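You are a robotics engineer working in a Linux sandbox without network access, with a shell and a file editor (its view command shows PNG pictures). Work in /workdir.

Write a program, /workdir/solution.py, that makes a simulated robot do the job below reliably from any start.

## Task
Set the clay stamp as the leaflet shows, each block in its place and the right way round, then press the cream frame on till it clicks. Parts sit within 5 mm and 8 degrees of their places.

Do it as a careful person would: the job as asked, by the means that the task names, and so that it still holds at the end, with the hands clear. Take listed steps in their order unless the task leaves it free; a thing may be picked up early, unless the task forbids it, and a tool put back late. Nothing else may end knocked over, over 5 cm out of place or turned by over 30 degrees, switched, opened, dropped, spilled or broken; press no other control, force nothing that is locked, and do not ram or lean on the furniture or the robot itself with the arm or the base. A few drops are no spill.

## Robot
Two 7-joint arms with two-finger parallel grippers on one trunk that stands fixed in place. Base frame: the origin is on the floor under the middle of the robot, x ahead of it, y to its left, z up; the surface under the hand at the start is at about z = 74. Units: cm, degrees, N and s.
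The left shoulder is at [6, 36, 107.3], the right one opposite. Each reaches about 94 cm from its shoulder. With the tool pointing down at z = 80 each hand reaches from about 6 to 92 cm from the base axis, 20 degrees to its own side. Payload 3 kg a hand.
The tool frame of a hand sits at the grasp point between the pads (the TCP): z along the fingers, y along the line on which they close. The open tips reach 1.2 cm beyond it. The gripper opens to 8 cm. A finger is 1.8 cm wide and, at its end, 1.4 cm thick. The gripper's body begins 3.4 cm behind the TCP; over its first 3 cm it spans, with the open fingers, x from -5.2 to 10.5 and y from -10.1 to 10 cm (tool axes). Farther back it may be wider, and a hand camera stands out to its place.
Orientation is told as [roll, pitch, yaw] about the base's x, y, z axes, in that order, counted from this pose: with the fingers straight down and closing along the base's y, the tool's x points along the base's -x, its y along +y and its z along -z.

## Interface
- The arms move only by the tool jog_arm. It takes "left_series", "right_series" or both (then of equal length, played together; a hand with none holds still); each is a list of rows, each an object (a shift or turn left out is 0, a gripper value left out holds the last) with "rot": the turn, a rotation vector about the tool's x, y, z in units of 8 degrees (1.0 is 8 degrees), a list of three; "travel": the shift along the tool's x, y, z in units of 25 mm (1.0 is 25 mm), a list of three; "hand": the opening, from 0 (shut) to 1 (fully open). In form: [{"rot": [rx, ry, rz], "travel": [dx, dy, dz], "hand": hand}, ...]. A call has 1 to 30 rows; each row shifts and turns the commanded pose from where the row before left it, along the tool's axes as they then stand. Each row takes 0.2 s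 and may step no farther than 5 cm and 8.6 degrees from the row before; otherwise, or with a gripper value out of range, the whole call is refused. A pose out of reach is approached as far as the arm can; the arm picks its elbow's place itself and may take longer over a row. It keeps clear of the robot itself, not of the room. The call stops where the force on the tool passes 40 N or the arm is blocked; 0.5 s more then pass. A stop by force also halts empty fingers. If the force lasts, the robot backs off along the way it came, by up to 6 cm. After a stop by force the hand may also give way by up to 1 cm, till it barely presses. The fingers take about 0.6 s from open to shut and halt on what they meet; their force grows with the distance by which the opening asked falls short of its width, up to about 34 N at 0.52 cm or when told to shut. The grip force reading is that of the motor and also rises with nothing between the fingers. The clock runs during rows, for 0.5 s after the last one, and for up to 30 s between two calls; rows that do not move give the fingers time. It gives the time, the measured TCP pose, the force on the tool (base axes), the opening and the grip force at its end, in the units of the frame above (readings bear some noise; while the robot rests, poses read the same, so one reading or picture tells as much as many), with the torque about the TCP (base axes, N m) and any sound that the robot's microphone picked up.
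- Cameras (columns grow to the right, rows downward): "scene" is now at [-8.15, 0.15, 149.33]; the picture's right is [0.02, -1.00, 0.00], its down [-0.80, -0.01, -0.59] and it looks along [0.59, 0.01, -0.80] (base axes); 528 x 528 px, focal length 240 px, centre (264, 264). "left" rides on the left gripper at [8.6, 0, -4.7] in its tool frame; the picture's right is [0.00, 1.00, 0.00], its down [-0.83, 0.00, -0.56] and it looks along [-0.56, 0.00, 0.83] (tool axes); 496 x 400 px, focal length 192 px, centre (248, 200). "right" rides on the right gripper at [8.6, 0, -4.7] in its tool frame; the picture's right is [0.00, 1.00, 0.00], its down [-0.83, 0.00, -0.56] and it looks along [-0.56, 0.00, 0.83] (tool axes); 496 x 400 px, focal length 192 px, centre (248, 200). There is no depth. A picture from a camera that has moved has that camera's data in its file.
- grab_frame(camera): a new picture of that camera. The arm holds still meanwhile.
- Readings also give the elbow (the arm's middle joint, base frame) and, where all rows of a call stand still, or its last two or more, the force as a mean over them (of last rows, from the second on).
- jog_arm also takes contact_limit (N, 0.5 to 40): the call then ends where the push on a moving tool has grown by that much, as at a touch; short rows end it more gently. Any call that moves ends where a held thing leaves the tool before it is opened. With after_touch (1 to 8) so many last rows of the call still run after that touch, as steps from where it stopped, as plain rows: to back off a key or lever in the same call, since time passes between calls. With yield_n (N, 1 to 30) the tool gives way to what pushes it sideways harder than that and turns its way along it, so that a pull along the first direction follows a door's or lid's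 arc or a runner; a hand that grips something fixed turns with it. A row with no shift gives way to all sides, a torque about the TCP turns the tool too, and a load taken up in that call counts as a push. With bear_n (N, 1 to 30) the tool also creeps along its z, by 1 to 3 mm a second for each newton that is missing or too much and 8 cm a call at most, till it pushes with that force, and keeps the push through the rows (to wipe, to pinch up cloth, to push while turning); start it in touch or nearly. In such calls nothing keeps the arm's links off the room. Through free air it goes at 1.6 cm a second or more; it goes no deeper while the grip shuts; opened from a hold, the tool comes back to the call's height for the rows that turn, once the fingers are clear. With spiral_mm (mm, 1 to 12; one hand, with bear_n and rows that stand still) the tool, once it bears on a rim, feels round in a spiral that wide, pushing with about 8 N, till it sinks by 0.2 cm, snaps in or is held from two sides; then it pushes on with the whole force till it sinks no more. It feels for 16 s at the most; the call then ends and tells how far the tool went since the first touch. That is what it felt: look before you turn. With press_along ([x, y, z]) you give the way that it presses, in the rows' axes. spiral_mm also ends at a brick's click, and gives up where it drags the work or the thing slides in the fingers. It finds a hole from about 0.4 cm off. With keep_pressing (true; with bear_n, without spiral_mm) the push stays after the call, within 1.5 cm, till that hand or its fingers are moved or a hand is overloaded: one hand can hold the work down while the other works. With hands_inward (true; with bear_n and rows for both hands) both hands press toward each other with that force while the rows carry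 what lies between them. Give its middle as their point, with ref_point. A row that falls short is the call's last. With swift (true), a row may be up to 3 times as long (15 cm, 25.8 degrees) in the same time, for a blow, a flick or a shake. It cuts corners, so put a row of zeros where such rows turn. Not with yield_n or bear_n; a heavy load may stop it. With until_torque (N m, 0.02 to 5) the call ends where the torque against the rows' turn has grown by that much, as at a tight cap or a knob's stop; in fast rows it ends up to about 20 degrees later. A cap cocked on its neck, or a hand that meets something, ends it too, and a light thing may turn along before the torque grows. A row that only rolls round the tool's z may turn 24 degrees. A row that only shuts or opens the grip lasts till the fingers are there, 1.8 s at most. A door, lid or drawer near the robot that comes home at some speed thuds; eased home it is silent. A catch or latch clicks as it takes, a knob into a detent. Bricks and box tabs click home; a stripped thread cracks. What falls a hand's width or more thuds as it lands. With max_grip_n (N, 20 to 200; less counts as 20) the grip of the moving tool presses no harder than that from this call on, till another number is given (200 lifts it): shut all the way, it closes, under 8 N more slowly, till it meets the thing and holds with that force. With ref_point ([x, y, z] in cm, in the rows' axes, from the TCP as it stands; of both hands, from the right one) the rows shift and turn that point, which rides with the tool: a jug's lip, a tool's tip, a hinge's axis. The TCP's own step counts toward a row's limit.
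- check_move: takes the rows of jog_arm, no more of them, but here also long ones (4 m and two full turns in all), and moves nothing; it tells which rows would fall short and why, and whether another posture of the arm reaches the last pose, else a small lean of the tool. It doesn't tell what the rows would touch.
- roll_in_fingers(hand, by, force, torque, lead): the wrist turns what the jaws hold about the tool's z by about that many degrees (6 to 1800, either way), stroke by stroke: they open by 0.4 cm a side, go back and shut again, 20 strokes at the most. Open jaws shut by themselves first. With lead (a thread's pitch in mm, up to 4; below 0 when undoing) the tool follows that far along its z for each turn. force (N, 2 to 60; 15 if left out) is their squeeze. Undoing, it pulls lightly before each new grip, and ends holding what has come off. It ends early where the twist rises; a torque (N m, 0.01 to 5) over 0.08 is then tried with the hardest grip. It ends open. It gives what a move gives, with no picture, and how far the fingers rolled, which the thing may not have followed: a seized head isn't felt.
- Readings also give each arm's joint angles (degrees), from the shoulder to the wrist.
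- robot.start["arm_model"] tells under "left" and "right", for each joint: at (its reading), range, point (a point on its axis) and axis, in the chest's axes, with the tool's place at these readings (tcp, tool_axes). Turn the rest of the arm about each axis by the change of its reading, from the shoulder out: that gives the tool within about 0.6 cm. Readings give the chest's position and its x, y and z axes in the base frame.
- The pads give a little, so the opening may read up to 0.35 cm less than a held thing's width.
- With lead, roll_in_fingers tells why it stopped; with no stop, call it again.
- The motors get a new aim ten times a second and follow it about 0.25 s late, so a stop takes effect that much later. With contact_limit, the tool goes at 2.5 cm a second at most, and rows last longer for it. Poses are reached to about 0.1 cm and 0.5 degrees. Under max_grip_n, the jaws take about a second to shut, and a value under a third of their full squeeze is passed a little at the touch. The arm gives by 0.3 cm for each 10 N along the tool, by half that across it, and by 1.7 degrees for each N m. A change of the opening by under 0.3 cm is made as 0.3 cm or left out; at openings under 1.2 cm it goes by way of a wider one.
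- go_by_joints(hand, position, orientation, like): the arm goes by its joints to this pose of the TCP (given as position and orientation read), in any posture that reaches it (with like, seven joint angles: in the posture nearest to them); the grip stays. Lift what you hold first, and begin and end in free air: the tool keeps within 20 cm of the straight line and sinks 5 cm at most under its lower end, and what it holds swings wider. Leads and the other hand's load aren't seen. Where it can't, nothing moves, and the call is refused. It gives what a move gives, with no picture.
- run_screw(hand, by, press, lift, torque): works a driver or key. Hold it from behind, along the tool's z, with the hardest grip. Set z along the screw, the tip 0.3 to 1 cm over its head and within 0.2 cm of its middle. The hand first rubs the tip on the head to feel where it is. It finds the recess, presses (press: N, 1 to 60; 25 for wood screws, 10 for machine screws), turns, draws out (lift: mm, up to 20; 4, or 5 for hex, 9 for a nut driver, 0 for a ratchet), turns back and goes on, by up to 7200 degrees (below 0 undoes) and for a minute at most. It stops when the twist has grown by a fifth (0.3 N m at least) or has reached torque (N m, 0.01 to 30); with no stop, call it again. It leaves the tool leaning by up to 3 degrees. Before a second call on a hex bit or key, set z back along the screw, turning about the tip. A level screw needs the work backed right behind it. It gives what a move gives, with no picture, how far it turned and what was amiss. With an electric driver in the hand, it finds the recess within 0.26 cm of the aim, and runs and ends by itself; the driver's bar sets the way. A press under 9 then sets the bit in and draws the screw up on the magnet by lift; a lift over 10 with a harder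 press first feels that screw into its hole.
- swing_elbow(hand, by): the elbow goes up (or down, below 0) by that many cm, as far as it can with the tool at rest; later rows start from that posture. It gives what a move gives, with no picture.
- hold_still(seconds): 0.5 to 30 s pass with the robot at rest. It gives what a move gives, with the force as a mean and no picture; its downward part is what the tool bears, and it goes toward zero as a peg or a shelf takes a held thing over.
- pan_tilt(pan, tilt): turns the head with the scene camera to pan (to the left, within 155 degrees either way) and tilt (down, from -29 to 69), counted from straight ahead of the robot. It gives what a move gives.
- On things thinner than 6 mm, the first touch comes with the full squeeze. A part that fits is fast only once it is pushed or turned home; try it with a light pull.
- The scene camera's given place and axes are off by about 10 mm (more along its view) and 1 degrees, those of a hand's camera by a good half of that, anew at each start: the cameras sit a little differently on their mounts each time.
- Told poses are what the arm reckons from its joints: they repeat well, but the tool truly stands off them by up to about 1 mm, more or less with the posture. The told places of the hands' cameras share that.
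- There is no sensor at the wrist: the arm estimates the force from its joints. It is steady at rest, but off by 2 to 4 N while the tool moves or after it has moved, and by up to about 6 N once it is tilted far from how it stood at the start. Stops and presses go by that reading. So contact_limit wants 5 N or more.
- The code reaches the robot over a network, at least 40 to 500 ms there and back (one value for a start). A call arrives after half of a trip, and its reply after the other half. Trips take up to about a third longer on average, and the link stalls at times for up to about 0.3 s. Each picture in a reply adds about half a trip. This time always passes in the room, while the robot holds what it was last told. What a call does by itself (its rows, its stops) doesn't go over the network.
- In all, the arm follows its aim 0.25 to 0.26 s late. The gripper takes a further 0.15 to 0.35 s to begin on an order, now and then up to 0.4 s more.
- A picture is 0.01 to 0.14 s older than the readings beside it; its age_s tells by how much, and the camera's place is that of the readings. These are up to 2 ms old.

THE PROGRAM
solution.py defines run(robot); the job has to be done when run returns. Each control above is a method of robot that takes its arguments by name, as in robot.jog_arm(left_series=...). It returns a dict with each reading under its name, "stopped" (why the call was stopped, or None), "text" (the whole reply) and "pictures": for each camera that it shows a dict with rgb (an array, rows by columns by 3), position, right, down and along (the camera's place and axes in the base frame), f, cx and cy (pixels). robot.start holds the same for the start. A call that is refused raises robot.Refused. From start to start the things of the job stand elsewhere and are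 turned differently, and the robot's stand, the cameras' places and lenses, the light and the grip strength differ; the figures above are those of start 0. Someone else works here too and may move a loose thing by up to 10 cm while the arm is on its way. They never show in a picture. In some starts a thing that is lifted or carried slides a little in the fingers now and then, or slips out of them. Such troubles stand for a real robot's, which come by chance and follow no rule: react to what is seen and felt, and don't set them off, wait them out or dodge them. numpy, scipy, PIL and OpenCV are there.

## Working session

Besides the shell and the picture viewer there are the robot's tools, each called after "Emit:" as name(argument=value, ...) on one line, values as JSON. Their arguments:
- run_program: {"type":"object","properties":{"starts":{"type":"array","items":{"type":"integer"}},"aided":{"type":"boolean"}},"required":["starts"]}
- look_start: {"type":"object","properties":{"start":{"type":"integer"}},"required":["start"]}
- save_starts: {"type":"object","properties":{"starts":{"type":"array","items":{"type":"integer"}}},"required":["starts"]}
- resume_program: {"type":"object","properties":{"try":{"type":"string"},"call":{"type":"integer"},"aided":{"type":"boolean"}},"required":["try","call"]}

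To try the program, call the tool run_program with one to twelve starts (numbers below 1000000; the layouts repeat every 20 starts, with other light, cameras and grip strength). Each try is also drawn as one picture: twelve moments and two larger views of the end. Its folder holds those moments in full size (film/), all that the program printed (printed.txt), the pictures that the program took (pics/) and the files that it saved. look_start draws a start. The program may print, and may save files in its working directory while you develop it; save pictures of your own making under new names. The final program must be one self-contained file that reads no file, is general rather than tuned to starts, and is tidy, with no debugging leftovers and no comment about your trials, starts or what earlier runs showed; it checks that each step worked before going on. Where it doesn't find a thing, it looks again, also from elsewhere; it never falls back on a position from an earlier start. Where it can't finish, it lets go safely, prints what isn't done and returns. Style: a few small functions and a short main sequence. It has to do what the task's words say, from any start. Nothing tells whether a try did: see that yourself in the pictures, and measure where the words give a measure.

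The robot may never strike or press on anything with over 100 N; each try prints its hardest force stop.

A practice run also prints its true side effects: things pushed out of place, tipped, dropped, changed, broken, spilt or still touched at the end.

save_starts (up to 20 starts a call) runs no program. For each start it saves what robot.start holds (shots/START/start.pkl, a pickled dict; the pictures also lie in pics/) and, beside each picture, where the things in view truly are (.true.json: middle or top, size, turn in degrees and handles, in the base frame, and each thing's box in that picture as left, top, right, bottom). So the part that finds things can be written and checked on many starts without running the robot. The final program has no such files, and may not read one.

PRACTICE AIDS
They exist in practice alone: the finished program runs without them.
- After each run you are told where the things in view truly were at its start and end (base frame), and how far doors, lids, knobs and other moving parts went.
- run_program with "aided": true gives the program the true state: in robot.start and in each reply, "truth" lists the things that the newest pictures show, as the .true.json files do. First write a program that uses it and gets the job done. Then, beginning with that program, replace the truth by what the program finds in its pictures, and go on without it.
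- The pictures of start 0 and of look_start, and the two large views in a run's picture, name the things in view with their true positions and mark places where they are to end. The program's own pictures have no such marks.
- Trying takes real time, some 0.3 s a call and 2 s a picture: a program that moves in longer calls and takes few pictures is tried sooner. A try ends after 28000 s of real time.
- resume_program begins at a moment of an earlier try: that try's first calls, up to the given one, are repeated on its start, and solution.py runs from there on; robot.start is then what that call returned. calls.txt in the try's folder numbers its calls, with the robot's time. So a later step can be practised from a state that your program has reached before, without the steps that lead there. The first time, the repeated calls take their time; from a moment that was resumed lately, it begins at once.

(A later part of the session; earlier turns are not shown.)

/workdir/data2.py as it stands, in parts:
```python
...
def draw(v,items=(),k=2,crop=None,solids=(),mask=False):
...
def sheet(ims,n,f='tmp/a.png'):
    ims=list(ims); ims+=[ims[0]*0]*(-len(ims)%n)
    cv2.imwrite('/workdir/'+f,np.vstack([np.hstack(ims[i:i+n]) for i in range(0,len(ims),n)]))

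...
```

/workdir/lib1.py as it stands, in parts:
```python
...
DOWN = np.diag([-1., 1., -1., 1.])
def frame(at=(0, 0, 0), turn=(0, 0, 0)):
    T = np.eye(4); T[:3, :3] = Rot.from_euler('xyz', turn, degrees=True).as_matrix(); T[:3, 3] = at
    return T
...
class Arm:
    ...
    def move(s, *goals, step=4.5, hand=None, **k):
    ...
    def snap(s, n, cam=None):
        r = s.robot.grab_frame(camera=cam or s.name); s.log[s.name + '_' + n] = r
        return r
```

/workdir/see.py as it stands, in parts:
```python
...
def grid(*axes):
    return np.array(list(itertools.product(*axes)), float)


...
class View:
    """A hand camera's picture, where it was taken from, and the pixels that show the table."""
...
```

```bash
cd /workdir && cat see.py
```

```text
"""Sets the clay stamp's blocks into the steel bed as the leaflet shows and presses the frame on."""
import functools
import itertools

import cv2
import numpy as np
from numpy.linalg import inv, norm
from scipy.optimize import minimize, nnls
from scipy.spatial.transform import Rotation

TABLE = 74.0


# ---------------------------------------------------------------- poses (4 x 4; cm and degrees)

def pose(at=(0, 0, 0), turn=(0, 0, 0)):
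    T = np.eye(4)
    T[:3, :3], T[:3, 3] = Rotation.from_euler("xyz", turn, degrees=True).as_matrix(), at
    return T


def shift(x=0, y=0, z=0, roll=0, pitch=0, yaw=0):
    return pose((x, y, z), (roll, pitch, yaw))


def parts(T):
    """x, y, z, roll, pitch and yaw of a pose."""
    return np.append(T[:3, 3], Rotation.from_matrix(T[:3, :3]).as_euler("xyz", degrees=True))


def apply(T, points):
    return np.asarray(points, float) @ T[:3, :3].T + T[:3, 3]


def grid(*axes):
    return np.array(list(itertools.product(*axes)), float)


# ---------------------------------------------------------------- shapes of the parts

def rectangle(hx, hy, z, cut):
    return ([[(cut - hx, y, z), (hx - cut, y, z)] for y in (-hy, hy)]
            + [[(x, cut - hy, z), (x, hy - cut, z)] for x in (-hx, hx)])


def arc(rx, ry, x=0, y=0, start=0, end=360, n=17):
    a = np.radians(np.linspace(start, end, n))
    return np.column_stack([x + rx * np.cos(a), y + ry * np.sin(a)])


def box(hx, hy, low, high, x=0, y=0):
    return grid((x - hx, x + hx), (y - hy, y + hy), (low, high))


def walls(hx, hy, ix, iy, low, high):
    return ([box(hx, (hy - iy) / 2, low, high, y=s * (hy + iy) / 2) for s in (-1, 1)]
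            + [box((hx - ix) / 2, hy, low, high, x=s * (hx + ix) / 2) for s in (-1, 1)])


class Shape:
    """Points along a thing's edges, and the boxes that make up its body."""

    def __init__(self, lines, boxes=()):
        points, tangents = [], []
        for a, b in np.array(lines, float):
            n = round(7 * norm(b - a) ** 0.5)
            points += [a + (b - a) * (i + 0.5) / n for i in range(n)]
            tangents += [(b - a) / norm(b - a)] * n
        self.points, self.tangents, self.boxes = np.array(points), np.array(tangents), list(boxes)


PAD = np.array([[(.93, 4, .9), (.93, 4.8, .9)], [(.93, 4.89, .8), (.93, 4.89, -.4)],
                [(.8, 4.89, -.51), (-.8, 4.89, -.51)], [(-.93, 4.8, -.51), (-.93, 4.1, -.51)],
                [(-.93, 4.91, -.74), (-.93, 5.57, -2.02)], [(.93, 5.38, .8), (.93, 5.38, -.4)]])
FINGERS = Shape([*PAD, *PAD * (1, -1, 1)])
FINGER_BODY = [box(1, .75, -.6, 1.15, y=.7), np.vstack([box(1, .35, -.6, -.5, y=1.1), box(1, .55, -2.2, -2, y=2.1)]),
               box(1.1, .9, -4, -2, y=1.85)]
CAMERA = pose((8.56, 0, -4.7), (-34.22, 0, 90))
HOLES = [np.pad(arc(.47, .47, x, n=11)[i:i + 2], ((0, 0), (0, 1)), constant_values=1.2)
         for x in (-10.45, 10.45) for i in range(10)]
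BED = Shape(rectangle(11.6, 2.97, 2, .6) + rectangle(9.06, 1.54, 1.97, .1) + rectangle(9.08, 1.555, 1.2, .1),
            walls(11.5, 2.9, 9.1, 1.58, 0, 1.94))
FRAME = Shape(rectangle(11.6, 2.5, 1.17, .6) + rectangle(9.15, 1.28, 1.2, .1) + rectangle(9.15, 1.28, 0, .1) + HOLES,
              walls(11.5, 2.4, 9.18, 1.31, .03, 1.15))
SHEET = np.array([(-21, 12.4, 26.5), (-21, 0, 0), (21, 0, 0), (21, 12.4, 26.5)])
LEAFLET = Shape(list(zip(SHEET, SHEET[1:])))

# The signs as seen from above (mirrored), and each block's hue in degrees and depth of colour.
STROKES = {
    "I": [[(0, -.8), (0, .8)]],
    "T": [[(0, -.8), (0, .8)], [(-.5, .8), (.5, .8)]],
    "V": [[(-.5, .8), (0, -.8), (.5, .8)]],
    "A": [[(-.5, -.8), (0, .8), (.5, -.8)], [(-.33, -.3), (.33, -.3)]],
    "E": [[(-.5, .8), (.5, .8), (.5, -.8), (-.5, -.8)], [(.5, 0), (-.3, 0)]],
    "R": [[(.5, -.8), (.5, .8), *arc(.42, .4, 0, .4, 90, 270, 7), (.5, 0)], [(.05, 0), (-.5, -.8)]],
    "C": [arc(.55, .8, -.05, 0, -135, 135)],
    "O": [arc(.5, .8)],
}
SIGNS = {name: np.array([[(*(end + dot), z) for end in ends for dot in arc(.16, .16, n=9) for z in (2.9, 3.15)]
                         for line in lines for ends in zip(line, line[1:])]) for name, lines in STROKES.items()}
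SIGNS["star"] = np.array([[(*dot, z) for dot in [*arc(1, 1, 0, 0, a - 22.5, a + 22.5, 3) * [[.38], [.76], [.38]], (0, 0)]
                           for z in (2.9, 3.15)] for a in range(0, 360, 45)])
HUES = {"E": (83, 1.15), "R": (62, .8), "C": (34, .72), "O": (-5, .39),
        "V": (-58, .43), "I": (-110, .6), "T": (-150, .58), "A": (162, .44)}
FOOT = np.vstack([box(.76, 1.37, 0, 0), box(.885, 1.5, .13, .7)])
BODY = np.vstack([box(.885, 1.2, .7, 2.7), box(.76, 1.08, 2.85, 2.85)])
TOP = box(.82, 1.14, 2.8, 2.8)


# ---------------------------------------------------------------- pictures

class View:
    """A hand camera's picture, where it was taken from, and the pixels that show the table."""

    def __init__(self, picture, mount, opening):
        told = np.eye(4)
        told[:3, :3] = Rotation.from_matrix(np.array([picture[k] for k in ("right", "down", "along")]).T).as_matrix()
        told[:3, 3] = picture["position"]
        self.tool = told @ inv(CAMERA)
        self.camera = self.tool @ mount
        self.focal, self.centre = picture["f"], np.array([picture["cx"], picture["cy"]]) - 0.5
        self.rgb = cv2.GaussianBlur(np.asarray(picture["rgb"], np.float32), (0, 0), 0.6)
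        self.tone = np.log(self.rgb + 25)
        self.free = np.ones(self.rgb.shape[:2], np.uint8)
        if opening is not None:
            for piece, side in itertools.product(FINGER_BODY, (-1, 1)):
                self.cover(self.tool, (piece + (0, opening / 2, 0)) * (1, side, 1))
            self.cover(self.tool, box(2.2, 10, -4, -3.4))

    def colours(self):
        """Each pixel's lightness and its colour as a complex number, both counted from the table's."""
        spots = grid(range(28, 90, 2), range(-45, 45, 2), [TABLE])
        spots = spots[self.sees(spots)]
        table = np.median(sample(self.rgb, self.pixels(spots)) if len(spots) else self.rgb.reshape(-1, 3), axis=0)
        tone = np.log((self.rgb + 12) / (table + 12))
        return tone.mean(2), tone @ np.array([.707 + .408j, -.707 + .408j, -.816j], np.complex64)

    def pixels(self, points):
        q = apply(inv(self.camera), points)
        return self.centre + self.focal * q[..., :2] / np.maximum(q[..., 2:], 0.1)

    def ground(self, uv, z):
        """Where the rays of these pixels meet the height z."""
        ray = np.insert((np.asarray(uv) - self.centre) / self.focal, 2, 1, axis=-1) @ self.camera[:3, :3].T
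        return self.camera[:3, 3] + ray * (z - self.camera[2, 3]) / np.minimum(ray[..., 2:], -1e-3)

    def cover(self, place, corners):
        hull = cv2.convexHull(self.pixels(apply(place, corners)).astype(np.int32))
        cv2.fillConvexPoly(self.free, hull, 0)
        cv2.polylines(self.free, [hull], True, 0, 4)

    def sees(self, points, solids=()):
        uv = self.pixels(points)
        seen = ((uv > 3) & (uv < 2 * self.centre - 3)).all(1) & (sample(self.free, uv)[:, 0] > 0)
        for place, boxes in solids:
            start = apply(inv(place), points)
            ray = apply(inv(place), self.camera[:3, 3]) - start + 1e-9
            for corners in boxes:
                a, b = (corners.min(0) - start) / ray, (corners.max(0) - start) / ray
                near, far = np.minimum(a, b).max(1), np.maximum(a, b).min(1)
                seen &= (near > far) | (far < 0) | (near > 1)
        return seen


def sample(image, uv):
    spots = uv.reshape(-1, uv.shape[-2], 2).astype(np.float32)
    return cv2.remap(image, spots, None, cv2.INTER_LINEAR).reshape(*uv.shape[:-1], -1)


# ---------------------------------------------------------------- finding things by their edges

def search(shape, view, spots, turns, blur, count=1):
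    """The poses, out of all spots with all turns, at which most of the shape's edges lie along the picture's."""
    slope = cv2.Sobel(view.tone, -1, 1, 0) + 1j * cv2.Sobel(view.tone, -1, 0, 1)
    field = view.free * (slope ** 2).sum(2) / ((abs(slope) ** 2).sum(2) + 0.3 ** 2)
    field = cv2.GaussianBlur(np.dstack([field.real, field.imag]).astype(np.float32), (0, 0), blur)
    pick, scores = np.linspace(0, len(shape.points) - 1, 48).astype(int), []
    for turn in turns:
        back = (inv(view.camera) @ pose(turn=turn))[:3, :3].T
        q = apply(inv(view.camera), spots).astype(np.float32)[:, None] + (shape.points[pick] @ back).astype(np.float32)
        flat, t = (q[..., 0] + 1j * q[..., 1]) / np.maximum(q[..., 2], 0.1), shape.tangents[pick] @ back
        along = (t[:, 0] + 1j * t[:, 1]).astype(np.complex64) - flat * t[:, 2].astype(np.float32) + 1e-6
        edges = sample(field, view.centre + view.focal * np.dstack([flat.real, flat.imag]))
        scores.append(-((edges[..., 0] + 1j * edges[..., 1]) * along.conj() / along).real.sum(1))
    best, score, turn = [], np.max(scores, axis=0), np.argmax(scores, axis=0)
    for _ in range(count):
        i = np.argmax(score)
        best.append(pose(spots[i], turns[turn[i]]))
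        score[norm(spots - spots[i], axis=1) < 4] = -np.inf
    return best


def find_edges(view, shape, place, radius, solids):
    """For each visible point of the shape, the picture's edge nearby: its pixel, normal and strength."""
    points = apply(place, shape.points)
    seen = np.flatnonzero(view.sees(points, [(place, shape.boxes), *solids]))
    if not len(seen):
        return seen, np.zeros((0, 2)), np.zeros((0, 2)), np.zeros(0)
    uv = view.pixels(points[seen])
    along = view.pixels(apply(place, (shape.points + 0.01 * shape.tangents)[seen])) - uv
    along /= norm(along, axis=1, keepdims=True) + 1e-9
    normal = along[:, ::-1] * (1, -1)
    offsets = np.arange(-radius - 1, radius + 1.1, 0.5)
    line = uv[:, None] + offsets[:, None] * normal[:, None]
    profile = sum(sample(view.tone, line + t * along[:, None]) for t in (-1, 0, 1)) / 3
    slope = norm(profile[:, 2:] - profile[:, :-2], axis=2)
    before, middle, after = slope[:, :-2], slope[:, 1:-1], slope[:, 2:]
    offsets = offsets[2:-2] + 0.25 * np.clip((after - before) / (2 * middle - before - after + 1e-9), -1, 1)
    strength = (middle >= np.maximum(before, after)) * middle ** 2 / (middle ** 2 + 0.06 ** 2)
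    best = np.arange(len(seen)), np.argmax(strength * np.exp(-(offsets / radius) ** 2), axis=1)
    return seen, uv + offsets[best][:, None] * normal, normal, strength[best]


def fit(shape, place, views, slack, radii=(6, 4, 3, 2, 2), solids=()):
    """Pulls the shape onto the pictures' edges. Gives its pose and the share of its edges that match."""
    slack, x = np.array(slack, float), np.zeros(6)
    free = np.flatnonzero(slack)

    def misses(x):
        points = apply(place @ shift(*x), shape.points)
        return np.concatenate([((view.pixels(points[i]) - at) * normal).sum(1)
                               for view, (i, at, normal, _) in zip(views, found)])

    for radius in radii:
        found = [find_edges(view, shape, place @ shift(*x), radius, solids) for view in views]
        strength, miss = np.concatenate([f[3] for f in found]), misses(x)
        slopes = np.array([misses(x + 1e-3 * np.eye(6)[k]) - miss for k in free]).T / 1e-3
        step = np.zeros(len(free))
        for _ in range(8):
            weighted = slopes.T * strength / (1 + ((miss + slopes @ step) / (radius / 4)) ** 2) ** 2
            step = np.linalg.solve(weighted @ slopes + np.diag(slack[free] ** -2),
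                                   -weighted @ miss - x[free] / slack[free] ** 2)
        x[free] += step
    return place @ shift(*x), np.sum(strength * np.exp(-misses(x) ** 2)) / max(len(miss), 60)


def calibrate(pictures):
    """Where a camera really sits on its hand, from where the open fingers appear in its pictures."""
    view = View(dict(pictures[0], rgb=np.mean([p["rgb"] for p in pictures], axis=0)), CAMERA, None)
    view.camera = CAMERA
    offsets = grid(np.linspace(-1.4, 1.4, 27), np.linspace(-1.4, 1.4, 27), np.linspace(-3, 3, 41)) @ CAMERA[:3, :3].T
    start, = search(FINGERS, view, offsets, [(0, 0, 0)], 1.2)
    fingers, share = fit(FINGERS, start, [view], (1, 1, 1, .8, .8, .8), (4, 3, 2, 2))
    return inv(fingers) @ CAMERA, share


def home_in(shape, near, view, reach=2, levels=((0, 0),), slack=(1, 1, 0, 0, 0, 2)):
    """Fits a shape that lies roughly at a pose, at one of these levels (height and roll)."""
    x, y, _, _, _, yaw = parts(near)
    steps, tries = np.linspace(-reach, reach, 17), []
    for z, roll in levels:
        turns = grid([roll], [0], yaw + np.linspace(-3, 3, 9) * reach)
        start, = search(shape, view, grid(x + steps, y + steps, [TABLE + z]), turns, 1)
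        tries.append(fit(shape, start, [view], slack, (3, 2, 2)))
    return max(tries, key=lambda t: t[1])


def find_leaflet(views):
    spots, turns = grid(np.arange(68, 104, .8), np.arange(-30, 22, 1.2), [TABLE]), grid([0], [0], range(-114, -65, 3))
    return max((fit(LEAFLET, home_in(LEAFLET, near, view)[0], views, (1, 1, 0, 0, 0, 2), (4, 3, 3))
                for view in views for near in search(LEAFLET, view, spots, turns, 2, 2)), key=lambda t: t[1])


def steel(view, place):
    """How much bluer than the table a long part's rails are: about 1 for the bed and 0 for the frame."""
    rails = view.pixels(apply(place, grid(range(-9, 10), (-2, 2), [1.6])))
    return np.clip(-np.median(sample(view.colours[1].imag.astype(np.float32), rails)) / 0.08 - 0.7, 0, 1)


def find_long_parts(views):
    """The bed and the frame: for each its pose and the share of its edges that match."""
    spots, turns = grid(np.arange(30, 92, 1), np.arange(-32, 32, 1), [TABLE]), grid([0], [0], range(0, 180, 6))
    beds, frames = [], []
    for view in views:
        for near in search(BED, view, spots, turns, 2.5, 3):
            for shape, found, *how in ((BED, beds), (FRAME, frames, 2, ((1.2, 0), (.7, 15), (.7, -15), (0, 0)), (1, 1, .3, 5, 2, 2))):
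                P, share = home_in(shape, near, view, *how)
                found.append((P, share, steel(view, P), view.sees(apply(P, shape.points)).mean()))
    return beds, frames


# ---------------------------------------------------------------- finding blocks by colour and outline

def ink(view, name):
    """How strongly each pixel has the block's colour, and which pixels can tell."""
    light, colour = view.colours
    if name == "star":
        return -light, view.free * cv2.erode((abs(colour) < 0.3).astype(np.uint8), np.ones((4, 4)))
    hue, depth = HUES[name]
    turned = colour * np.exp(-1j * np.radians(hue))
    spread = abs(np.angle(turned + 0.1, deg=True))
    return np.clip(turned.real / depth * np.clip((21 - spread) / 9, 0, 1), 0, 0.8), view.free


def patches(view, name):
    """The spots over the table at which a patch of the block's colour and size is seen."""
    image, valid = ink(view, name)
    if name == "star":
        width = 2 * round(2.5 * view.focal / (view.camera[2, 3] - TABLE)) + 1
        image = cv2.morphologyEx(image, cv2.MORPH_TOPHAT, np.ones((width, width)))
    mask = cv2.morphologyEx((image > 0.45) * valid, cv2.MORPH_OPEN, np.ones((2, 2)))
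    _, _, stats, centres = cv2.connectedComponentsWithStats(cv2.morphologyEx(mask, cv2.MORPH_CLOSE, np.ones((5, 5))))
    for area, spot in zip(stats[1:, 4], view.ground(centres[1:], TABLE + 1.5)):
        size = area * (apply(inv(view.camera), spot)[2] / view.focal) ** 2
        if 1.5 < size < 25 and 24 < spot[0] < 95 and abs(spot[1]) < 60:
            yield spot


class Patch:
    """The part of a picture round a block, to be compared with drawings of that block."""

    def __init__(self, view, name, middle):
        self.view, self.name = view, name
        uv = view.pixels(middle + box(2, 2, -2, 2))
        self.corner = np.clip(uv.min(0), 0, 2 * view.centre - 8).astype(int)
        self.size = np.clip(uv.max(0), self.corner + 8, 2 * view.centre).astype(int) - self.corner
        window = tuple(slice(a, a + n) for a, n in zip(self.corner[::-1], self.size[::-1]))
        self.ink, self.valid = (image[window].astype(np.float32) for image in ink(view, name))
        self.seen = self.detail(self.ink)

    def detail(self, image):
        """The image without its slow shading."""
        total, weight = (cv2.GaussianBlur(m, (0, 0), min(self.size.max() / 16, 4)) for m in (image * self.valid, self.valid))
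        return self.valid * (image - total / (weight + 1e-6))

    def draw(self, place):
        """Masks of the block's body, its top and its sign."""
        body, top, sign = np.zeros((3, *4 * self.size[::-1]), np.uint8)
        outlines = [(body, FOOT), (body, BODY)]
        if apply(inv(place), self.view.camera[:3, 3])[2] > 3.2:
            outlines += [(top, TOP), *((sign, stroke) for stroke in SIGNS[self.name])]
        for mask, corners in outlines:
            dots = (self.view.pixels(apply(place, corners)) - self.corner + 0.5) * 64 - 8
            cv2.fillConvexPoly(mask, cv2.convexHull(dots.astype(np.int32)), 255, shift=4)
        return [cv2.GaussianBlur(cv2.resize(mask, self.size, interpolation=cv2.INTER_AREA) / np.float32(255), (0, 0), 0.9)
                for mask in (body & ~sign, top & ~sign, sign)]

    def likeness(self, place):
        """How much of the patch the block explains at this pose, from 0 to 1."""
        masks = self.draw(place)
        body, top, sign = (self.detail(mask).ravel() for mask in masks)
        _, rest = nnls(np.column_stack([body, body - 0.7 * top, body + top, body - sign]), self.seen.ravel())
        filled = np.sum(masks[0] * self.valid * self.ink) / (np.sum(masks[0] * self.valid) + 1)
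        return (1 - (rest / (norm(self.seen) + 1e-6)) ** 2) * np.clip(filled / 0.4, 0, 1)

    def slide(self, place):
        """The pose shifted level to where its drawing best matches the patch, and how well it does."""
        drawing, reach = self.detail(self.draw(place)[0]), self.size.max() // 6
        _, best, _, at = cv2.minMaxLoc(cv2.matchTemplate(np.pad(self.seen, reach), drawing, cv2.TM_CCORR))
        middle = apply(place, (0, 0, 1.5))
        moved = self.view.ground(self.view.pixels(middle) + at - reach, middle[2])
        return pose(moved - middle) @ place, best / (norm(drawing) + 1e-6)

    def refine(self, place, steps, axes=None):
        """Climbs to the best pose nearby; steps are the first moves tried along and about the given axes."""
        axes = pose(apply(place, (0, 0, 1.5))) if axes is None else axes
        moves = np.diag(np.array(steps, float))[np.flatnonzero(steps)]

        def moved(x):
            return axes @ shift(*x @ moves) @ inv(axes) @ place
        best = minimize(lambda x: -self.likeness(moved(x)), np.zeros(len(moves)), method="Nelder-Mead",
                        options=dict(initial_simplex=np.eye(len(moves) + 1, len(moves), -1), xatol=0.05, fatol=1e-3))
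        return moved(best.x), -best.fun


def find_block(view, name, spot, rests):
    """The best pose of a block seen at a spot, resting in one of these ways, and its likeness."""
    patch, tries = Patch(view, name, spot), []
    for rest, half in itertools.product(rests, (0, 180)):
        starts = [patch.slide(shift(*spot[:2], TABLE, yaw=half + yaw) @ rest) for yaw in range(0, 180, 12)]
        tries.append(patch.refine(max(starts, key=lambda t: t[1])[0], (.15, .15, 0, 0, 0, 6)))
    return max(tries, key=lambda t: t[1])
```

```bash
cd /workdir && cat data2.py u1.py u5.py u4.py; cat solution.py; head -60 tmp/truth.txt; ls runs runs/005_start0
```

```text
import pickle,glob,sys,time
from see import *
np.set_printoptions(suppress=True,linewidth=200,precision=2)
def survey(s): return pickle.load(open(glob.glob(f'/workdir/runs/00[56]_start{s}/explore.pkl')[0],'rb'))
def truth(d):
    th={}
    for r in d.values():
        for t in r['truth']: th[(t['name'],tuple(t['centre']))]=t
    return list(th.values())
def wrapto(a,m): return (a+m/2)%m-m/2
def sviews(d):
    vs=[];ms={}
    for side in('left','right'):
        pics=[d[f'{side}_s{k}']['pictures'][side] for k in 'BCA']
        ms[side]=calibrate(pics); vs+=[View(p,ms[side][0],8) for p in pics]
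    return vs,ms
def draw(v,items=(),k=2,crop=None,solids=(),mask=False):
    im=(255*(np.clip(v.rgb[...,::-1],0,255)/255)**.8)
    if mask: im[v.free==0]=im[v.free==0]*(1,.6,1)
    im=cv2.resize(im.astype(np.uint8),None,fx=k,fy=k,interpolation=cv2.INTER_CUBIC)
    for shape,place in items:
        if isinstance(shape,Shape): P=apply(place,shape.points); P=P[v.sees(P,[(place,shape.boxes),*solids])]
        else: P=apply(place,shape)
        for u,w in (v.pixels(P)+.5)*k-.5: cv2.circle(im,(int(round(u*8)),int(round(w*8))),6,(0,255,0),-1,cv2.LINE_AA,3)
    if crop is not None:
        c,(w,h)=crop; u,t=((v.pixels(np.array(c,float))+.5)*k); im=cv2.getRectSubPix(im,(w,h),(float(u),float(t)))
    return np.ascontiguousarray(im[::-1,::-1])
def sheet(ims,n,f='tmp/a.png'):
    ims=list(ims); ims+=[ims[0]*0]*(-len(ims)%n)
    cv2.imwrite('/workdir/'+f,np.vstack([np.hstack(ims[i:i+n]) for i in range(0,len(ims),n)]))

def overlay(v,name,P,w=240):
    p=Patch(v,name,apply(P,(0,0,1.5))); k=w/p.size.max(); big=lambda a:cv2.resize(a,None,fx=k,fy=k,interpolation=cv2.INTER_CUBIC)
    (x,y),(a,b)=p.corner,p.size
    im=big((255*(np.clip(v.rgb[y:y+b,x:x+a,::-1],0,255)/255)**.7*(1-(1-p.valid[...,None])*(0,.25,0))).astype(np.uint8))
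    e=(big(p.draw(P)[0])>.5).astype(np.uint8); im[(e-cv2.erode(e,np.ones((3,3))))>0]=(0,255,0)
    out=np.zeros((w,w,3),np.uint8); out[:im.shape[0],:im.shape[1]]=im[:w,:w]
    return np.ascontiguousarray(out[::-1,::-1])
from data2 import *
for s in map(int,sys.argv[1:]):
    d=survey(s); t0=time.time(); vs,ms=sviews(d); th=truth(d); t1=time.time()
    g=lambda n:[t for t in th if n in t['name']][0]
    L,sh=find_leaflet(vs); t=g('stamp leaf'); t2=time.time()
    print(s,'leaf',parts(inv(shift(*t['centre'][:2],74,yaw=t['yaw'])@shift(y=-9.65))@L)[[0,1,5]],round(sh,2),'t %.1f %.1f'%(t1-t0,t2-t1))
    for v in vs: v.cover(L,SHEET)
    beds,frames=find_long_parts(vs)
    for n,c,sg in(('bed',beds,1),('keeper',frames,-1)):
        t=g(n); key=lambda c:c[1]*c[3]+sg*.2*c[2]
        err=lambda c:norm(c[0][:2,3]-t['centre'][:2])+abs(wrapto(parts(c[0])[5]-t['yaw'],180))/5
        f=lambda c:'%.2f(%.2f,%.1f,%.1f)@%.1f'%(key(c),*c[1:],err(c))
        good=max([k for k in c if err(k)<1.5],key=key,default=None); bad=max([k for k in c if err(k)>=1.5],key=key)
        print('  ',n,'good',good and f(good),'bad',f(bad),good and parts(good[0])[2:5],t['tilt'],'t %.1f'%(time.time()-t2))
from u4 import *
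NAMES=list(HUES)+['star']
res={}
for s in map(int,sys.argv[1:]):
    d=survey(s); vs,ms=sviews(d); th=truth(d); t0=time.time()
    g=lambda n:[t for t in th if n in t['name']][0]
    t=g('stamp leaf')
    for v in vs: v.cover(shift(*t['centre'][:2],74,yaw=t['yaw'])@shift(y=-9.65),SHEET)
    t=g('bed')
    for v in vs: v.cover(shift(*t['centre'][:2],74,yaw=t['yaw']),box(11.6,3,0,2))
    bl=[t for t in th if 'block' in t['name']]; line=''; n=0
    for name in NAMES:
        c=[]
        for v in vs:
            for spot in patches(v,name):
                P,a=find_block(v,name,spot,[np.eye(4)]); n+=1
                t=min(bl,key=lambda t:norm(P[:2,3]-t['centre'][:2])); e=norm(P[:2,3]-t['centre'][:2])
                ok=e<1.5 and ('star' in t['name'])==(name=='star')
                c.append((a,ok,e,wrapto(parts(P)[5]-t['yaw'],180 if name in('star','O','I') else 360),tuple(t['centre']),P[:2,3],norm(v.camera[:3,3]-P[:3,3])))
        res[s,name]=c
        for key in {k[4] for k in c if k[1]}:
            b=max([k for k in c if k[1] and k[4]==key],key=lambda k:k[0]); line+=' %s%d %.2f/%.0f'%(name[0],sum(k[1] and k[4]==key for k in c),b[0],b[3]) if b[0]<.75 or abs(b[3])>10 else ' '+name[0]
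        bad=[k for k in c if not k[1]]
        if bad and max(k[0] for k in bad)>.35: line+=' [%d x %.2f]'%(len(bad),max(k[0] for k in bad))
    print(s,line,'n',n,'t %.0f'%(time.time()-t0))
pickle.dump(res,open(f'tmp/res{sys.argv[1]}.pkl','wb'))
from data2 import *
import see
d=pickle.load(open('runs/003_start0/explore.pkl','rb')); ms=pickle.load(open('tmp/ms0.pkl','rb'))
TR={'S1':(61.3,2.9,-64),'C':(74.5,-45.2,-86),'R':(67.9,.1,-34),'A':(84.3,10,55),'V':(68.1,-24.9,-99),'I':(57.3,-1.2,-79),'T':(75.4,-24.3,175),'O':(66.7,25.9,10),'S2':(50.9,-28.1,94),'E':(69.7,-40,155)}
def views(k): return [(n,View(list(r['pictures'].values())[0],ms[list(r['pictures'])[0]][0],8)) for n,r in d.items() if n.startswith(k+'_')]
import numpy as np, pickle, cv2
from scipy.spatial.transform import Rotation as Rot
DOWN = np.diag([-1., 1., -1., 1.])
def frame(at=(0, 0, 0), turn=(0, 0, 0)):
    T = np.eye(4); T[:3, :3] = Rot.from_euler('xyz', turn, degrees=True).as_matrix(); T[:3, 3] = at
    return T
def wrap(a): return (a + 180) % 360 - 180
def heading(T): return np.degrees(np.arctan2(-T[0, 1], T[1, 1]))
class Arm:
    def __init__(s, robot, name):
        s.robot, s.name = robot, name
        s.side = 1 if name == 'left' else -1
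        s.state = robot.start
        s.aim = s.pose
        s.log = {}
    def read(s, k): return s.state[f'{s.name}_{k}']
    @property
    def pose(s): return frame(s.read('position'), s.read('orientation')) @ DOWN
    def twist(s, T):
        mid = np.degrees(np.arctan2(T[1, 3] - 36 * s.side, T[0, 3] - 6)) - 45 * s.side
        return wrap(heading(T) - mid)
    def move(s, *goals, step=4.5, hand=None, **k):
        rows = []
        for goal in goals:
            a = s.aim
            turn = heading(goal) - heading(a)
            want = s.twist(goal) - s.twist(a)
            turn = want + wrap(turn - want)
            rest = Rot.from_matrix((frame(turn=(0, 0, turn)) @ a)[:3, :3].T @ goal[:3, :3]).as_rotvec()
            n = int(max(np.linalg.norm(goal[:3, 3] - a[:3, 3]) / step, (abs(turn) + np.degrees(np.linalg.norm(rest))) / 8)) + 1
            for t in np.arange(1, n + 1) / n:
                T = frame(turn=(0, 0, turn * t)) @ a
                T[:3, :3] = T[:3, :3] @ Rot.from_rotvec(rest * t).as_matrix()
                T[:3, 3] = a[:3, 3] + t * (goal[:3, 3] - a[:3, 3])
                d = np.linalg.inv(s.aim) @ T
                rows.append({'travel': (d[:3, 3] / 2.5).tolist(), 'rot': (Rot.from_matrix(d[:3, :3]).as_rotvec(degrees=True) / 8).tolist()})
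                s.aim = T
        if hand is not None: rows[0]['hand'] = hand / 8
        for i in range(0, len(rows), 30):
            s.state = s.robot.jog_arm(**{s.name + '_series': rows[i:i + 30]}, **k)
        e = np.linalg.inv(s.aim) @ s.pose
        if 0: print(s.name, np.round(s.aim[:3, 3], 1), round(heading(s.aim)), 'err', np.round(e[:3, 3], 2), Rot.from_matrix(e[:3, :3]).as_rotvec(degrees=True).round(1), s.read('joint angles'), s.state['stopped'], s.state['time_s'])
    def snap(s, n, cam=None):
        r = s.robot.grab_frame(camera=cam or s.name); s.log[s.name + '_' + n] = r
        return r
def run(robot):
    arms = [Arm(robot, 'left'), Arm(robot, 'right')]
    bed = [t for t in robot.start['truth'] if 'bed' in t['name']][0]
    B = frame([*bed['centre'][:2], 74], (0, 0, bed['yaw']))
    park = lambda a: a.move(frame((40, 42 * a.side, 100)) @ DOWN)
    for a in arms: park(a)
    robot.pan_tilt(pan=0, tilt=42)
    a.snap('scene', 'scene')
    for a in arms:
        a.move(frame((50, 22 * a.side, 103), (0, 25, 0)) @ DOWN); a.snap('sB')
        a.move(frame((66, 20 * a.side, 102), (0, 10, 0)) @ DOWN); a.snap('sC')
        a.move(frame((58, 12 * a.side, 98), (0, -10, 0)) @ DOWN); a.snap('sA')
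        views = []
        for k, (back, z) in enumerate([(4, 13), (3, 8), (4, 13), (3, 8)]):
            views.append(B @ frame(turn=(0, 0, 90 * k)) @ frame((back, 0, z)) @ DOWN)
        views = sorted([v for v in views if abs(a.twist(v)) < 160], key=lambda v: a.side * -a.twist(v))
        for k, v in enumerate(views):
            a.move(v); a.snap(f'bed{k}')
        park(a)
    pickle.dump({**arms[0].log, **arms[1].log}, open('explore.pkl', 'wb'))
0 [50.15, 20.79, 103.13] [51.02, -32.56, 100.73] [-0.01, 0.0, 107.31] [1.0, 53.6] 191.7 240.4
    keeper frame [77.6, -6.4, 75.8] [23.2, 5.0, 1.2] 80.0 0 [75.2, 76.4]
    letter block [57.3, -1.2, 75.6] [1.8, 3.0, 3.2] -79.0 0 [74.0, 77.1]
    letter block [66.7, 25.9, 75.6] [1.8, 3.0, 3.2] 10.0 0 [74.0, 77.1]
    letter block [67.9, 0.1, 75.6] [1.8, 3.0, 3.2] -34.0 0 [74.0, 77.1]
    letter block [68.1, -24.9, 75.6] [1.8, 3.0, 3.2] -99.0 0 [74.0, 77.2]
    letter block [69.7, -40.0, 75.6] [1.8, 3.0, 3.2] 155.0 0 [74.0, 77.1]
    letter block [74.5, -45.2, 75.6] [1.8, 3.0, 3.2] -86.0 0 [74.0, 77.1]
    letter block [75.4, -24.3, 75.6] [1.8, 3.0, 3.2] 175.0 0 [74.0, 77.2]
    letter block [84.3, 10.0, 75.6] [1.8, 3.0, 3.2] 55.0 0 [74.0, 77.2]
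    star block [50.9, -28.1, 75.6] [1.8, 3.0, 3.2] 94.0 0 [74.0, 77.1]
    star block [61.3, 2.9, 75.6] [1.8, 3.0, 3.2] -64.0 0 [74.0, 77.1]
    steel stamp bed [50.1, -12.9, 75.6] [23.2, 6.0, 3.2] -161.0 0 [74.0, 77.2]
1 [46.05, 25.3, 107.28] [65.03, -23.66, 105.88] [-0.0, -0.0, 107.3] [3.9, 51.4] 191.7 251.1
    frame rest [77.5, -8.8, 74.6] [15.0, 6.8, 1.2] -95.0 0 [74.0, 75.2]
    keeper frame [77.5, -8.8, 75.8] [23.2, 5.0, 1.2] -95.0 0 [75.2, 76.4]
    letter block [57.1, 8.9, 75.6] [1.8, 3.0, 3.2] -88.0 0 [74.0, 77.1]
    letter block [57.1, 14.7, 75.6] [1.8, 3.0, 3.2] -123.0 0 [74.0, 77.1]
    letter block [63.0, -25.0, 75.6] [1.8, 3.0, 3.2] -101.0 0 [74.0, 77.2]
    letter block [68.5, -27.1, 75.6] [1.8, 3.0, 3.2] -135.0 0 [74.0, 77.1]
    letter block [68.6, -19.4, 75.6] [1.8, 3.0, 3.2] 77.0 0 [74.0, 77.1]
    letter block [71.6, -38.0, 75.6] [1.8, 3.0, 3.2] 0.0 0 [74.0, 77.1]
    letter block [71.8, 28.8, 75.6] [1.8, 3.0, 3.2] -117.0 0 [74.0, 77.1]
    letter block [87.5, 11.8, 75.6] [1.8, 3.0, 3.2] 23.0 0 [74.0, 77.1]
    stamp leaflet [96.7, -17.4, 87.3] [42.0, 19.3, 26.5] -101.0 0 [74.0, 100.5]
    star block [50.9, -29.9, 75.6] [1.8, 3.0, 3.2] 106.0 0 [74.0, 77.1]
    star block [71.6, 12.3, 75.6] [1.8, 3.0, 3.2] 40.0 0 [74.0, 77.1]
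    steel stamp bed [61.7, -4.9, 75.6] [23.2, 6.0, 3.2] -126.0 0 [74.0, 77.2]
2 [38.98, 35.96, 101.72] [40.78, -4.75, 105.55] [-0.0, 0.02, 107.29] [2.2, 48.8] 191.7 258.1
    frame rest [68.0, -1.0, 74.6] [15.0, 6.8, 1.2] -90.0 0 [74.0, 75.2]
    keeper frame [71.3, -3.8, 75.7] [23.2, 5.0, 1.2] 98.0 13 [74.0, 77.4]
    letter block [41.4, -10.2, 75.6] [1.8, 3.0, 3.2] -131.0 0 [74.0, 77.2]
    letter block [43.9, 21.6, 75.6] [1.8, 3.0, 3.2] 100.0 0 [74.0, 77.1]
    letter block [45.6, 29.7, 75.6] [1.8, 3.0, 3.2] -47.0 0 [74.0, 77.1]
    letter block [47.0, -32.4, 75.6] [1.8, 3.0, 3.2] -94.0 0 [74.0, 77.1]
    letter block [53.6, 37.9, 75.6] [1.8, 3.0, 3.2] -55.0 0 [74.0, 77.1]
    letter block [62.0, -28.4, 75.6] [1.8, 3.0, 3.2] 157.0 0 [74.0, 77.1]
    letter block [66.7, 13.7, 75.6] [1.8, 3.0, 3.2] -70.0 0 [74.0, 77.1]
    letter block [78.7, -26.4, 75.6] [1.8, 3.0, 3.2] 92.0 0 [74.0, 77.1]
    star block [41.9, -30.9, 75.6] [1.8, 3.0, 3.2] 168.0 0 [74.0, 77.1]
    star block [52.9, 30.4, 75.6] [1.8, 3.0, 3.2] -90.0 0 [74.0, 77.1]
    steel stamp bed [40.9, 5.3, 75.6] [23.2, 6.0, 3.2] 60.0 0 [74.0, 77.2]
3 [46.99, 22.94, 102.71] [51.79, -22.57, 105.94] [0.01, -0.02, 107.3] [3.4, 52.1] 191.7 238.4
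    keeper frame [77.7, -3.3, 75.8] [23.2, 5.0, 1.2] -91.0 0 [75.2, 76.4]
    letter block [60.0, 13.7, 75.6] [1.8, 3.0, 3.2] 58.0 0 [74.0, 77.1]
    letter block [66.6, -33.7, 75.6] [1.8, 3.0, 3.2] -3.0 0 [74.0, 77.1]
    letter block [66.6, 30.6, 75.6] [1.8, 3.0, 3.2] -100.0 0 [74.0, 77.1]
    letter block [71.2, -16.8, 75.6] [1.8, 3.0, 3.2] -77.0 0 [74.0, 77.2]
    letter block [72.3, -27.3, 75.6] [1.8, 3.0, 3.2] 176.0 0 [74.0, 77.2]
    letter block [76.5, 11.6, 75.6] [1.8, 3.0, 3.2] 95.0 0 [74.0, 77.1]
    letter block [77.8, -32.1, 75.6] [1.8, 3.0, 3.2] -90.0 0 [74.0, 77.1]
    letter block [82.4, 26.9, 75.6] [1.8, 3.0, 3.2] 49.0 0 [74.0, 77.2]
    star block [53.6, -26.6, 75.6] [1.8, 3.0, 3.2] -113.0 0 [74.0, 77.1]
    star block [68.3, 15.3, 75.6] [1.8, 3.0, 3.2] 33.0 0 [74.0, 77.1]
    steel stamp bed [60.7, -5.7, 75.6] [23.2, 6.0, 3.2] -161.0 0 [74.0, 77.2]
4 [47.73, 39.21, 107.22] [54.96, -4.54, 98.41] [0.01, -0.01, 107.3] [13.9, 56.6] 191.7 266.6
    frame rest [67.0, 15.8, 74.6] [15.0, 6.8, 1.2] -92.0 0 [74.0, 75.2]
    keeper frame [67.0, 15.8, 75.8] [23.2, 5.0, 1.2] -92.0 0 [75.2, 76.4]
    letter block [44.9, 32.6, 75.6] [1.8, 3.0, 3.2] 99.0 0 [74.0, 77.1]
    letter block [47.9, 37.4, 75.6] [1.8, 3.0, 3.2] 136.0 0 [74.0, 77.1]
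runs:
002_start0
003_start0
004_start0
005_start0
005_start1
005_start2
005_start3
005_start4
005_start5
005_start6
005_start7
005_start8
005_start9
006_start10
006_start11
006_start12
006_start13
006_start14
006_start15
006_start16
006_start17
006_start18
006_start19

runs/005_start0:
calls.txt
explore.pkl
film
film.png
pics
printed.txt
solution.py
```

View /workdir/start0/pics/000_scene.png

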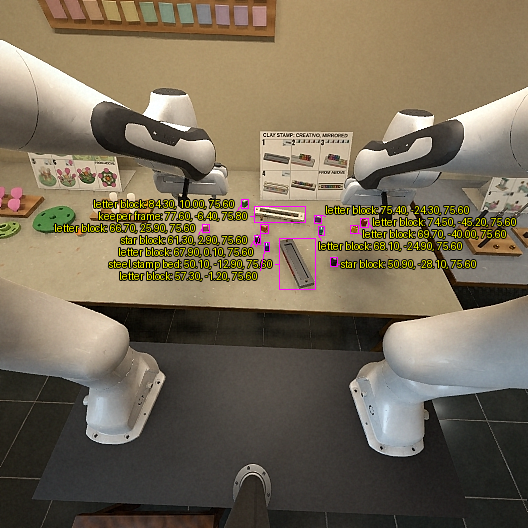

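```bash
cd /workdir && cp solution.py tmp/survey_solution.py && cat lib1.py > solution.py && cat >> solution.py <<'EOF'
def run(robot):
    L, R = Arm(robot, 'left'), Arm(robot, 'right')
    L.move(frame((50, 24, 104), (0, 0, 0)) @ DOWN)
    R.move(frame((50, -18, 98), (0, 0, 0)) @ DOWN)
    # left camera looks toward -y, nearly level
    L.move(frame((50, 12, 104), (0, 0, -90)) @ frame(turn=(0, -35, 0)) @ DOWN)
    for k, yaw in enumerate((0, -45, -90, -180)):
        R.move(frame((50, -14, 100), (0, 0, yaw + 90)) @ DOWN)
        L.snap(f'h{k}'); L.log[f'aim{k}'] = R.aim
    pickle.dump(L.log, open('explore.pkl', 'wb'))
EOF
```

```text
(no output)
```

Emit:
run_program(starts=[0])

```text
start 0: the program ran to its end; ended at 16 s after 11 calls; force stops 0; side effects: none; picture: runs/007_start0/film.png
truly, at the start (base frame, cm): steel stamp bed middle [50.1, -12.9, 75.6], turned -161.0 degrees; star block middle [61.3, 2.9, 75.6], turned -64.0 degrees; letter block middle [74.5, -45.2, 75.6], turned -86.0 degrees; letter block middle [67.9, 0.1, 75.6], turned -34.0 degrees; letter block middle [69.7, -40.0, 75.6], turned 155.0 degrees; letter block middle [84.3, 10.0, 75.6], turned 55.0 degrees; letter block middle [68.1, -24.9, 75.6], turned -99.0 degrees; letter block middle [57.3, -1.2, 75.6], turned -79.0 degrees; letter block middle [75.4, -24.3, 75.6], turned 175.0 degrees; letter block middle [66.7, 25.9, 75.6], turned 10.0 degrees; star block middle [50.9, -28.1, 75.6], turned 94.0 degrees; keeper frame middle [77.6, -6.4, 75.8], turned 80.0 degrees
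truly, at the end (base frame, cm): steel stamp bed middle [50.1, -12.9, 75.6], turned -161.0 degrees; star block middle [61.3, 2.9, 75.6], turned -64.0 degrees; letter block middle [74.5, -45.2, 75.6], turned -86.0 degrees; letter block middle [67.9, 0.1, 75.6], turned -34.0 degrees; letter block middle [69.7, -40.0, 75.6], turned 155.0 degrees; letter block middle [84.3, 10.0, 75.6], turned 55.0 degrees; letter block middle [68.1, -24.9, 75.6], turned -99.0 degrees; letter block middle [57.3, -1.2, 75.6], turned -79.0 degrees; letter block middle [75.4, -24.3, 75.6], turned 175.0 degrees; letter block middle [66.7, 25.9, 75.6], turned 10.0 degrees; star block middle [50.9, -28.1, 75.6], turned 94.0 degrees; keeper frame middle [77.6, -6.4, 75.8], turned 80.0 degrees; frame rest middle [77.3, -5.6, 74.6], turned -92.0 degrees
left [ 50.  24. 104.] 0 err [ 0.07 -0.03  0.03] [0.1 0.1 0.1] [11.3, -13.7, 3.8, 138.6, 1.3, 55.1, 14.3] None 0.8
right [ 50. -18.  98.] 0 err [-0.01  0.01  0.01] [ 0.2  0.1 -0. ] [7.6, -5.1, 14.7, 139.1, 1.6, 46.0, 21.1] None 2.1
left [ 50.  12. 104.] -90 err [-0.05 -0.04 -0.06] [-0.1  0.1  0.3] [41.1, -10.4, -19.6, 139.3, 42.8, 45.1, -98.4] None 5.8
right [ 50. -14. 100.] 90 err [ 0.09  0.04 -0.01] [-0.1  0.1 -0.2] [13.6, -4.4, 12.9, 134.9, 1.2, 49.6, -64.6] None 8.8
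right [ 50. -14. 100.] 45 err [ 0.08 -0.04 -0.03] [-0.   0.1  0.1] [11.9, -4.5, 14.5, 134.9, 1.4, 49.6, -19.4] None 10.8
right [ 50. -14. 100.] 0 err [ 0.03 -0.07 -0.03] [0.2 0.  0.3] [10.2, -4.5, 16.3, 134.9, 1.5, 49.6, 25.7] None 12.7
right [ 50. -14. 100.] -90 err [-0.07  0.01 -0.05] [-0.1 -0.1 -0. ] [6.7, -4.6, 19.7, 134.9, 1.9, 49.4, 115.2] None 15.7
```

```bash
cd /workdir && cat > v1.py <<'EOF'
from data2 import *
d=pickle.load(open('runs/007_start0/explore.pkl','rb')); ms=pickle.load(open('tmp/ms0.pkl','rb'))
ims=[]
for k in range(4):
    v=View(d[f'left_h{k}']['pictures']['left'],ms['left'][0],8); T=d[f'aim{k}']
    ims.append(draw(v,[(np.vstack([grid((-5.2,10.5),(-10.1,10),(-3.4,-6.4)),[(0,0,0),(0,4.5,1.2),(0,-4.5,1.2)]]),T)],k=2)[150:750,200:800])
sheet(ims,2)
EOF
python v1.py
```

```text
(no output)
```

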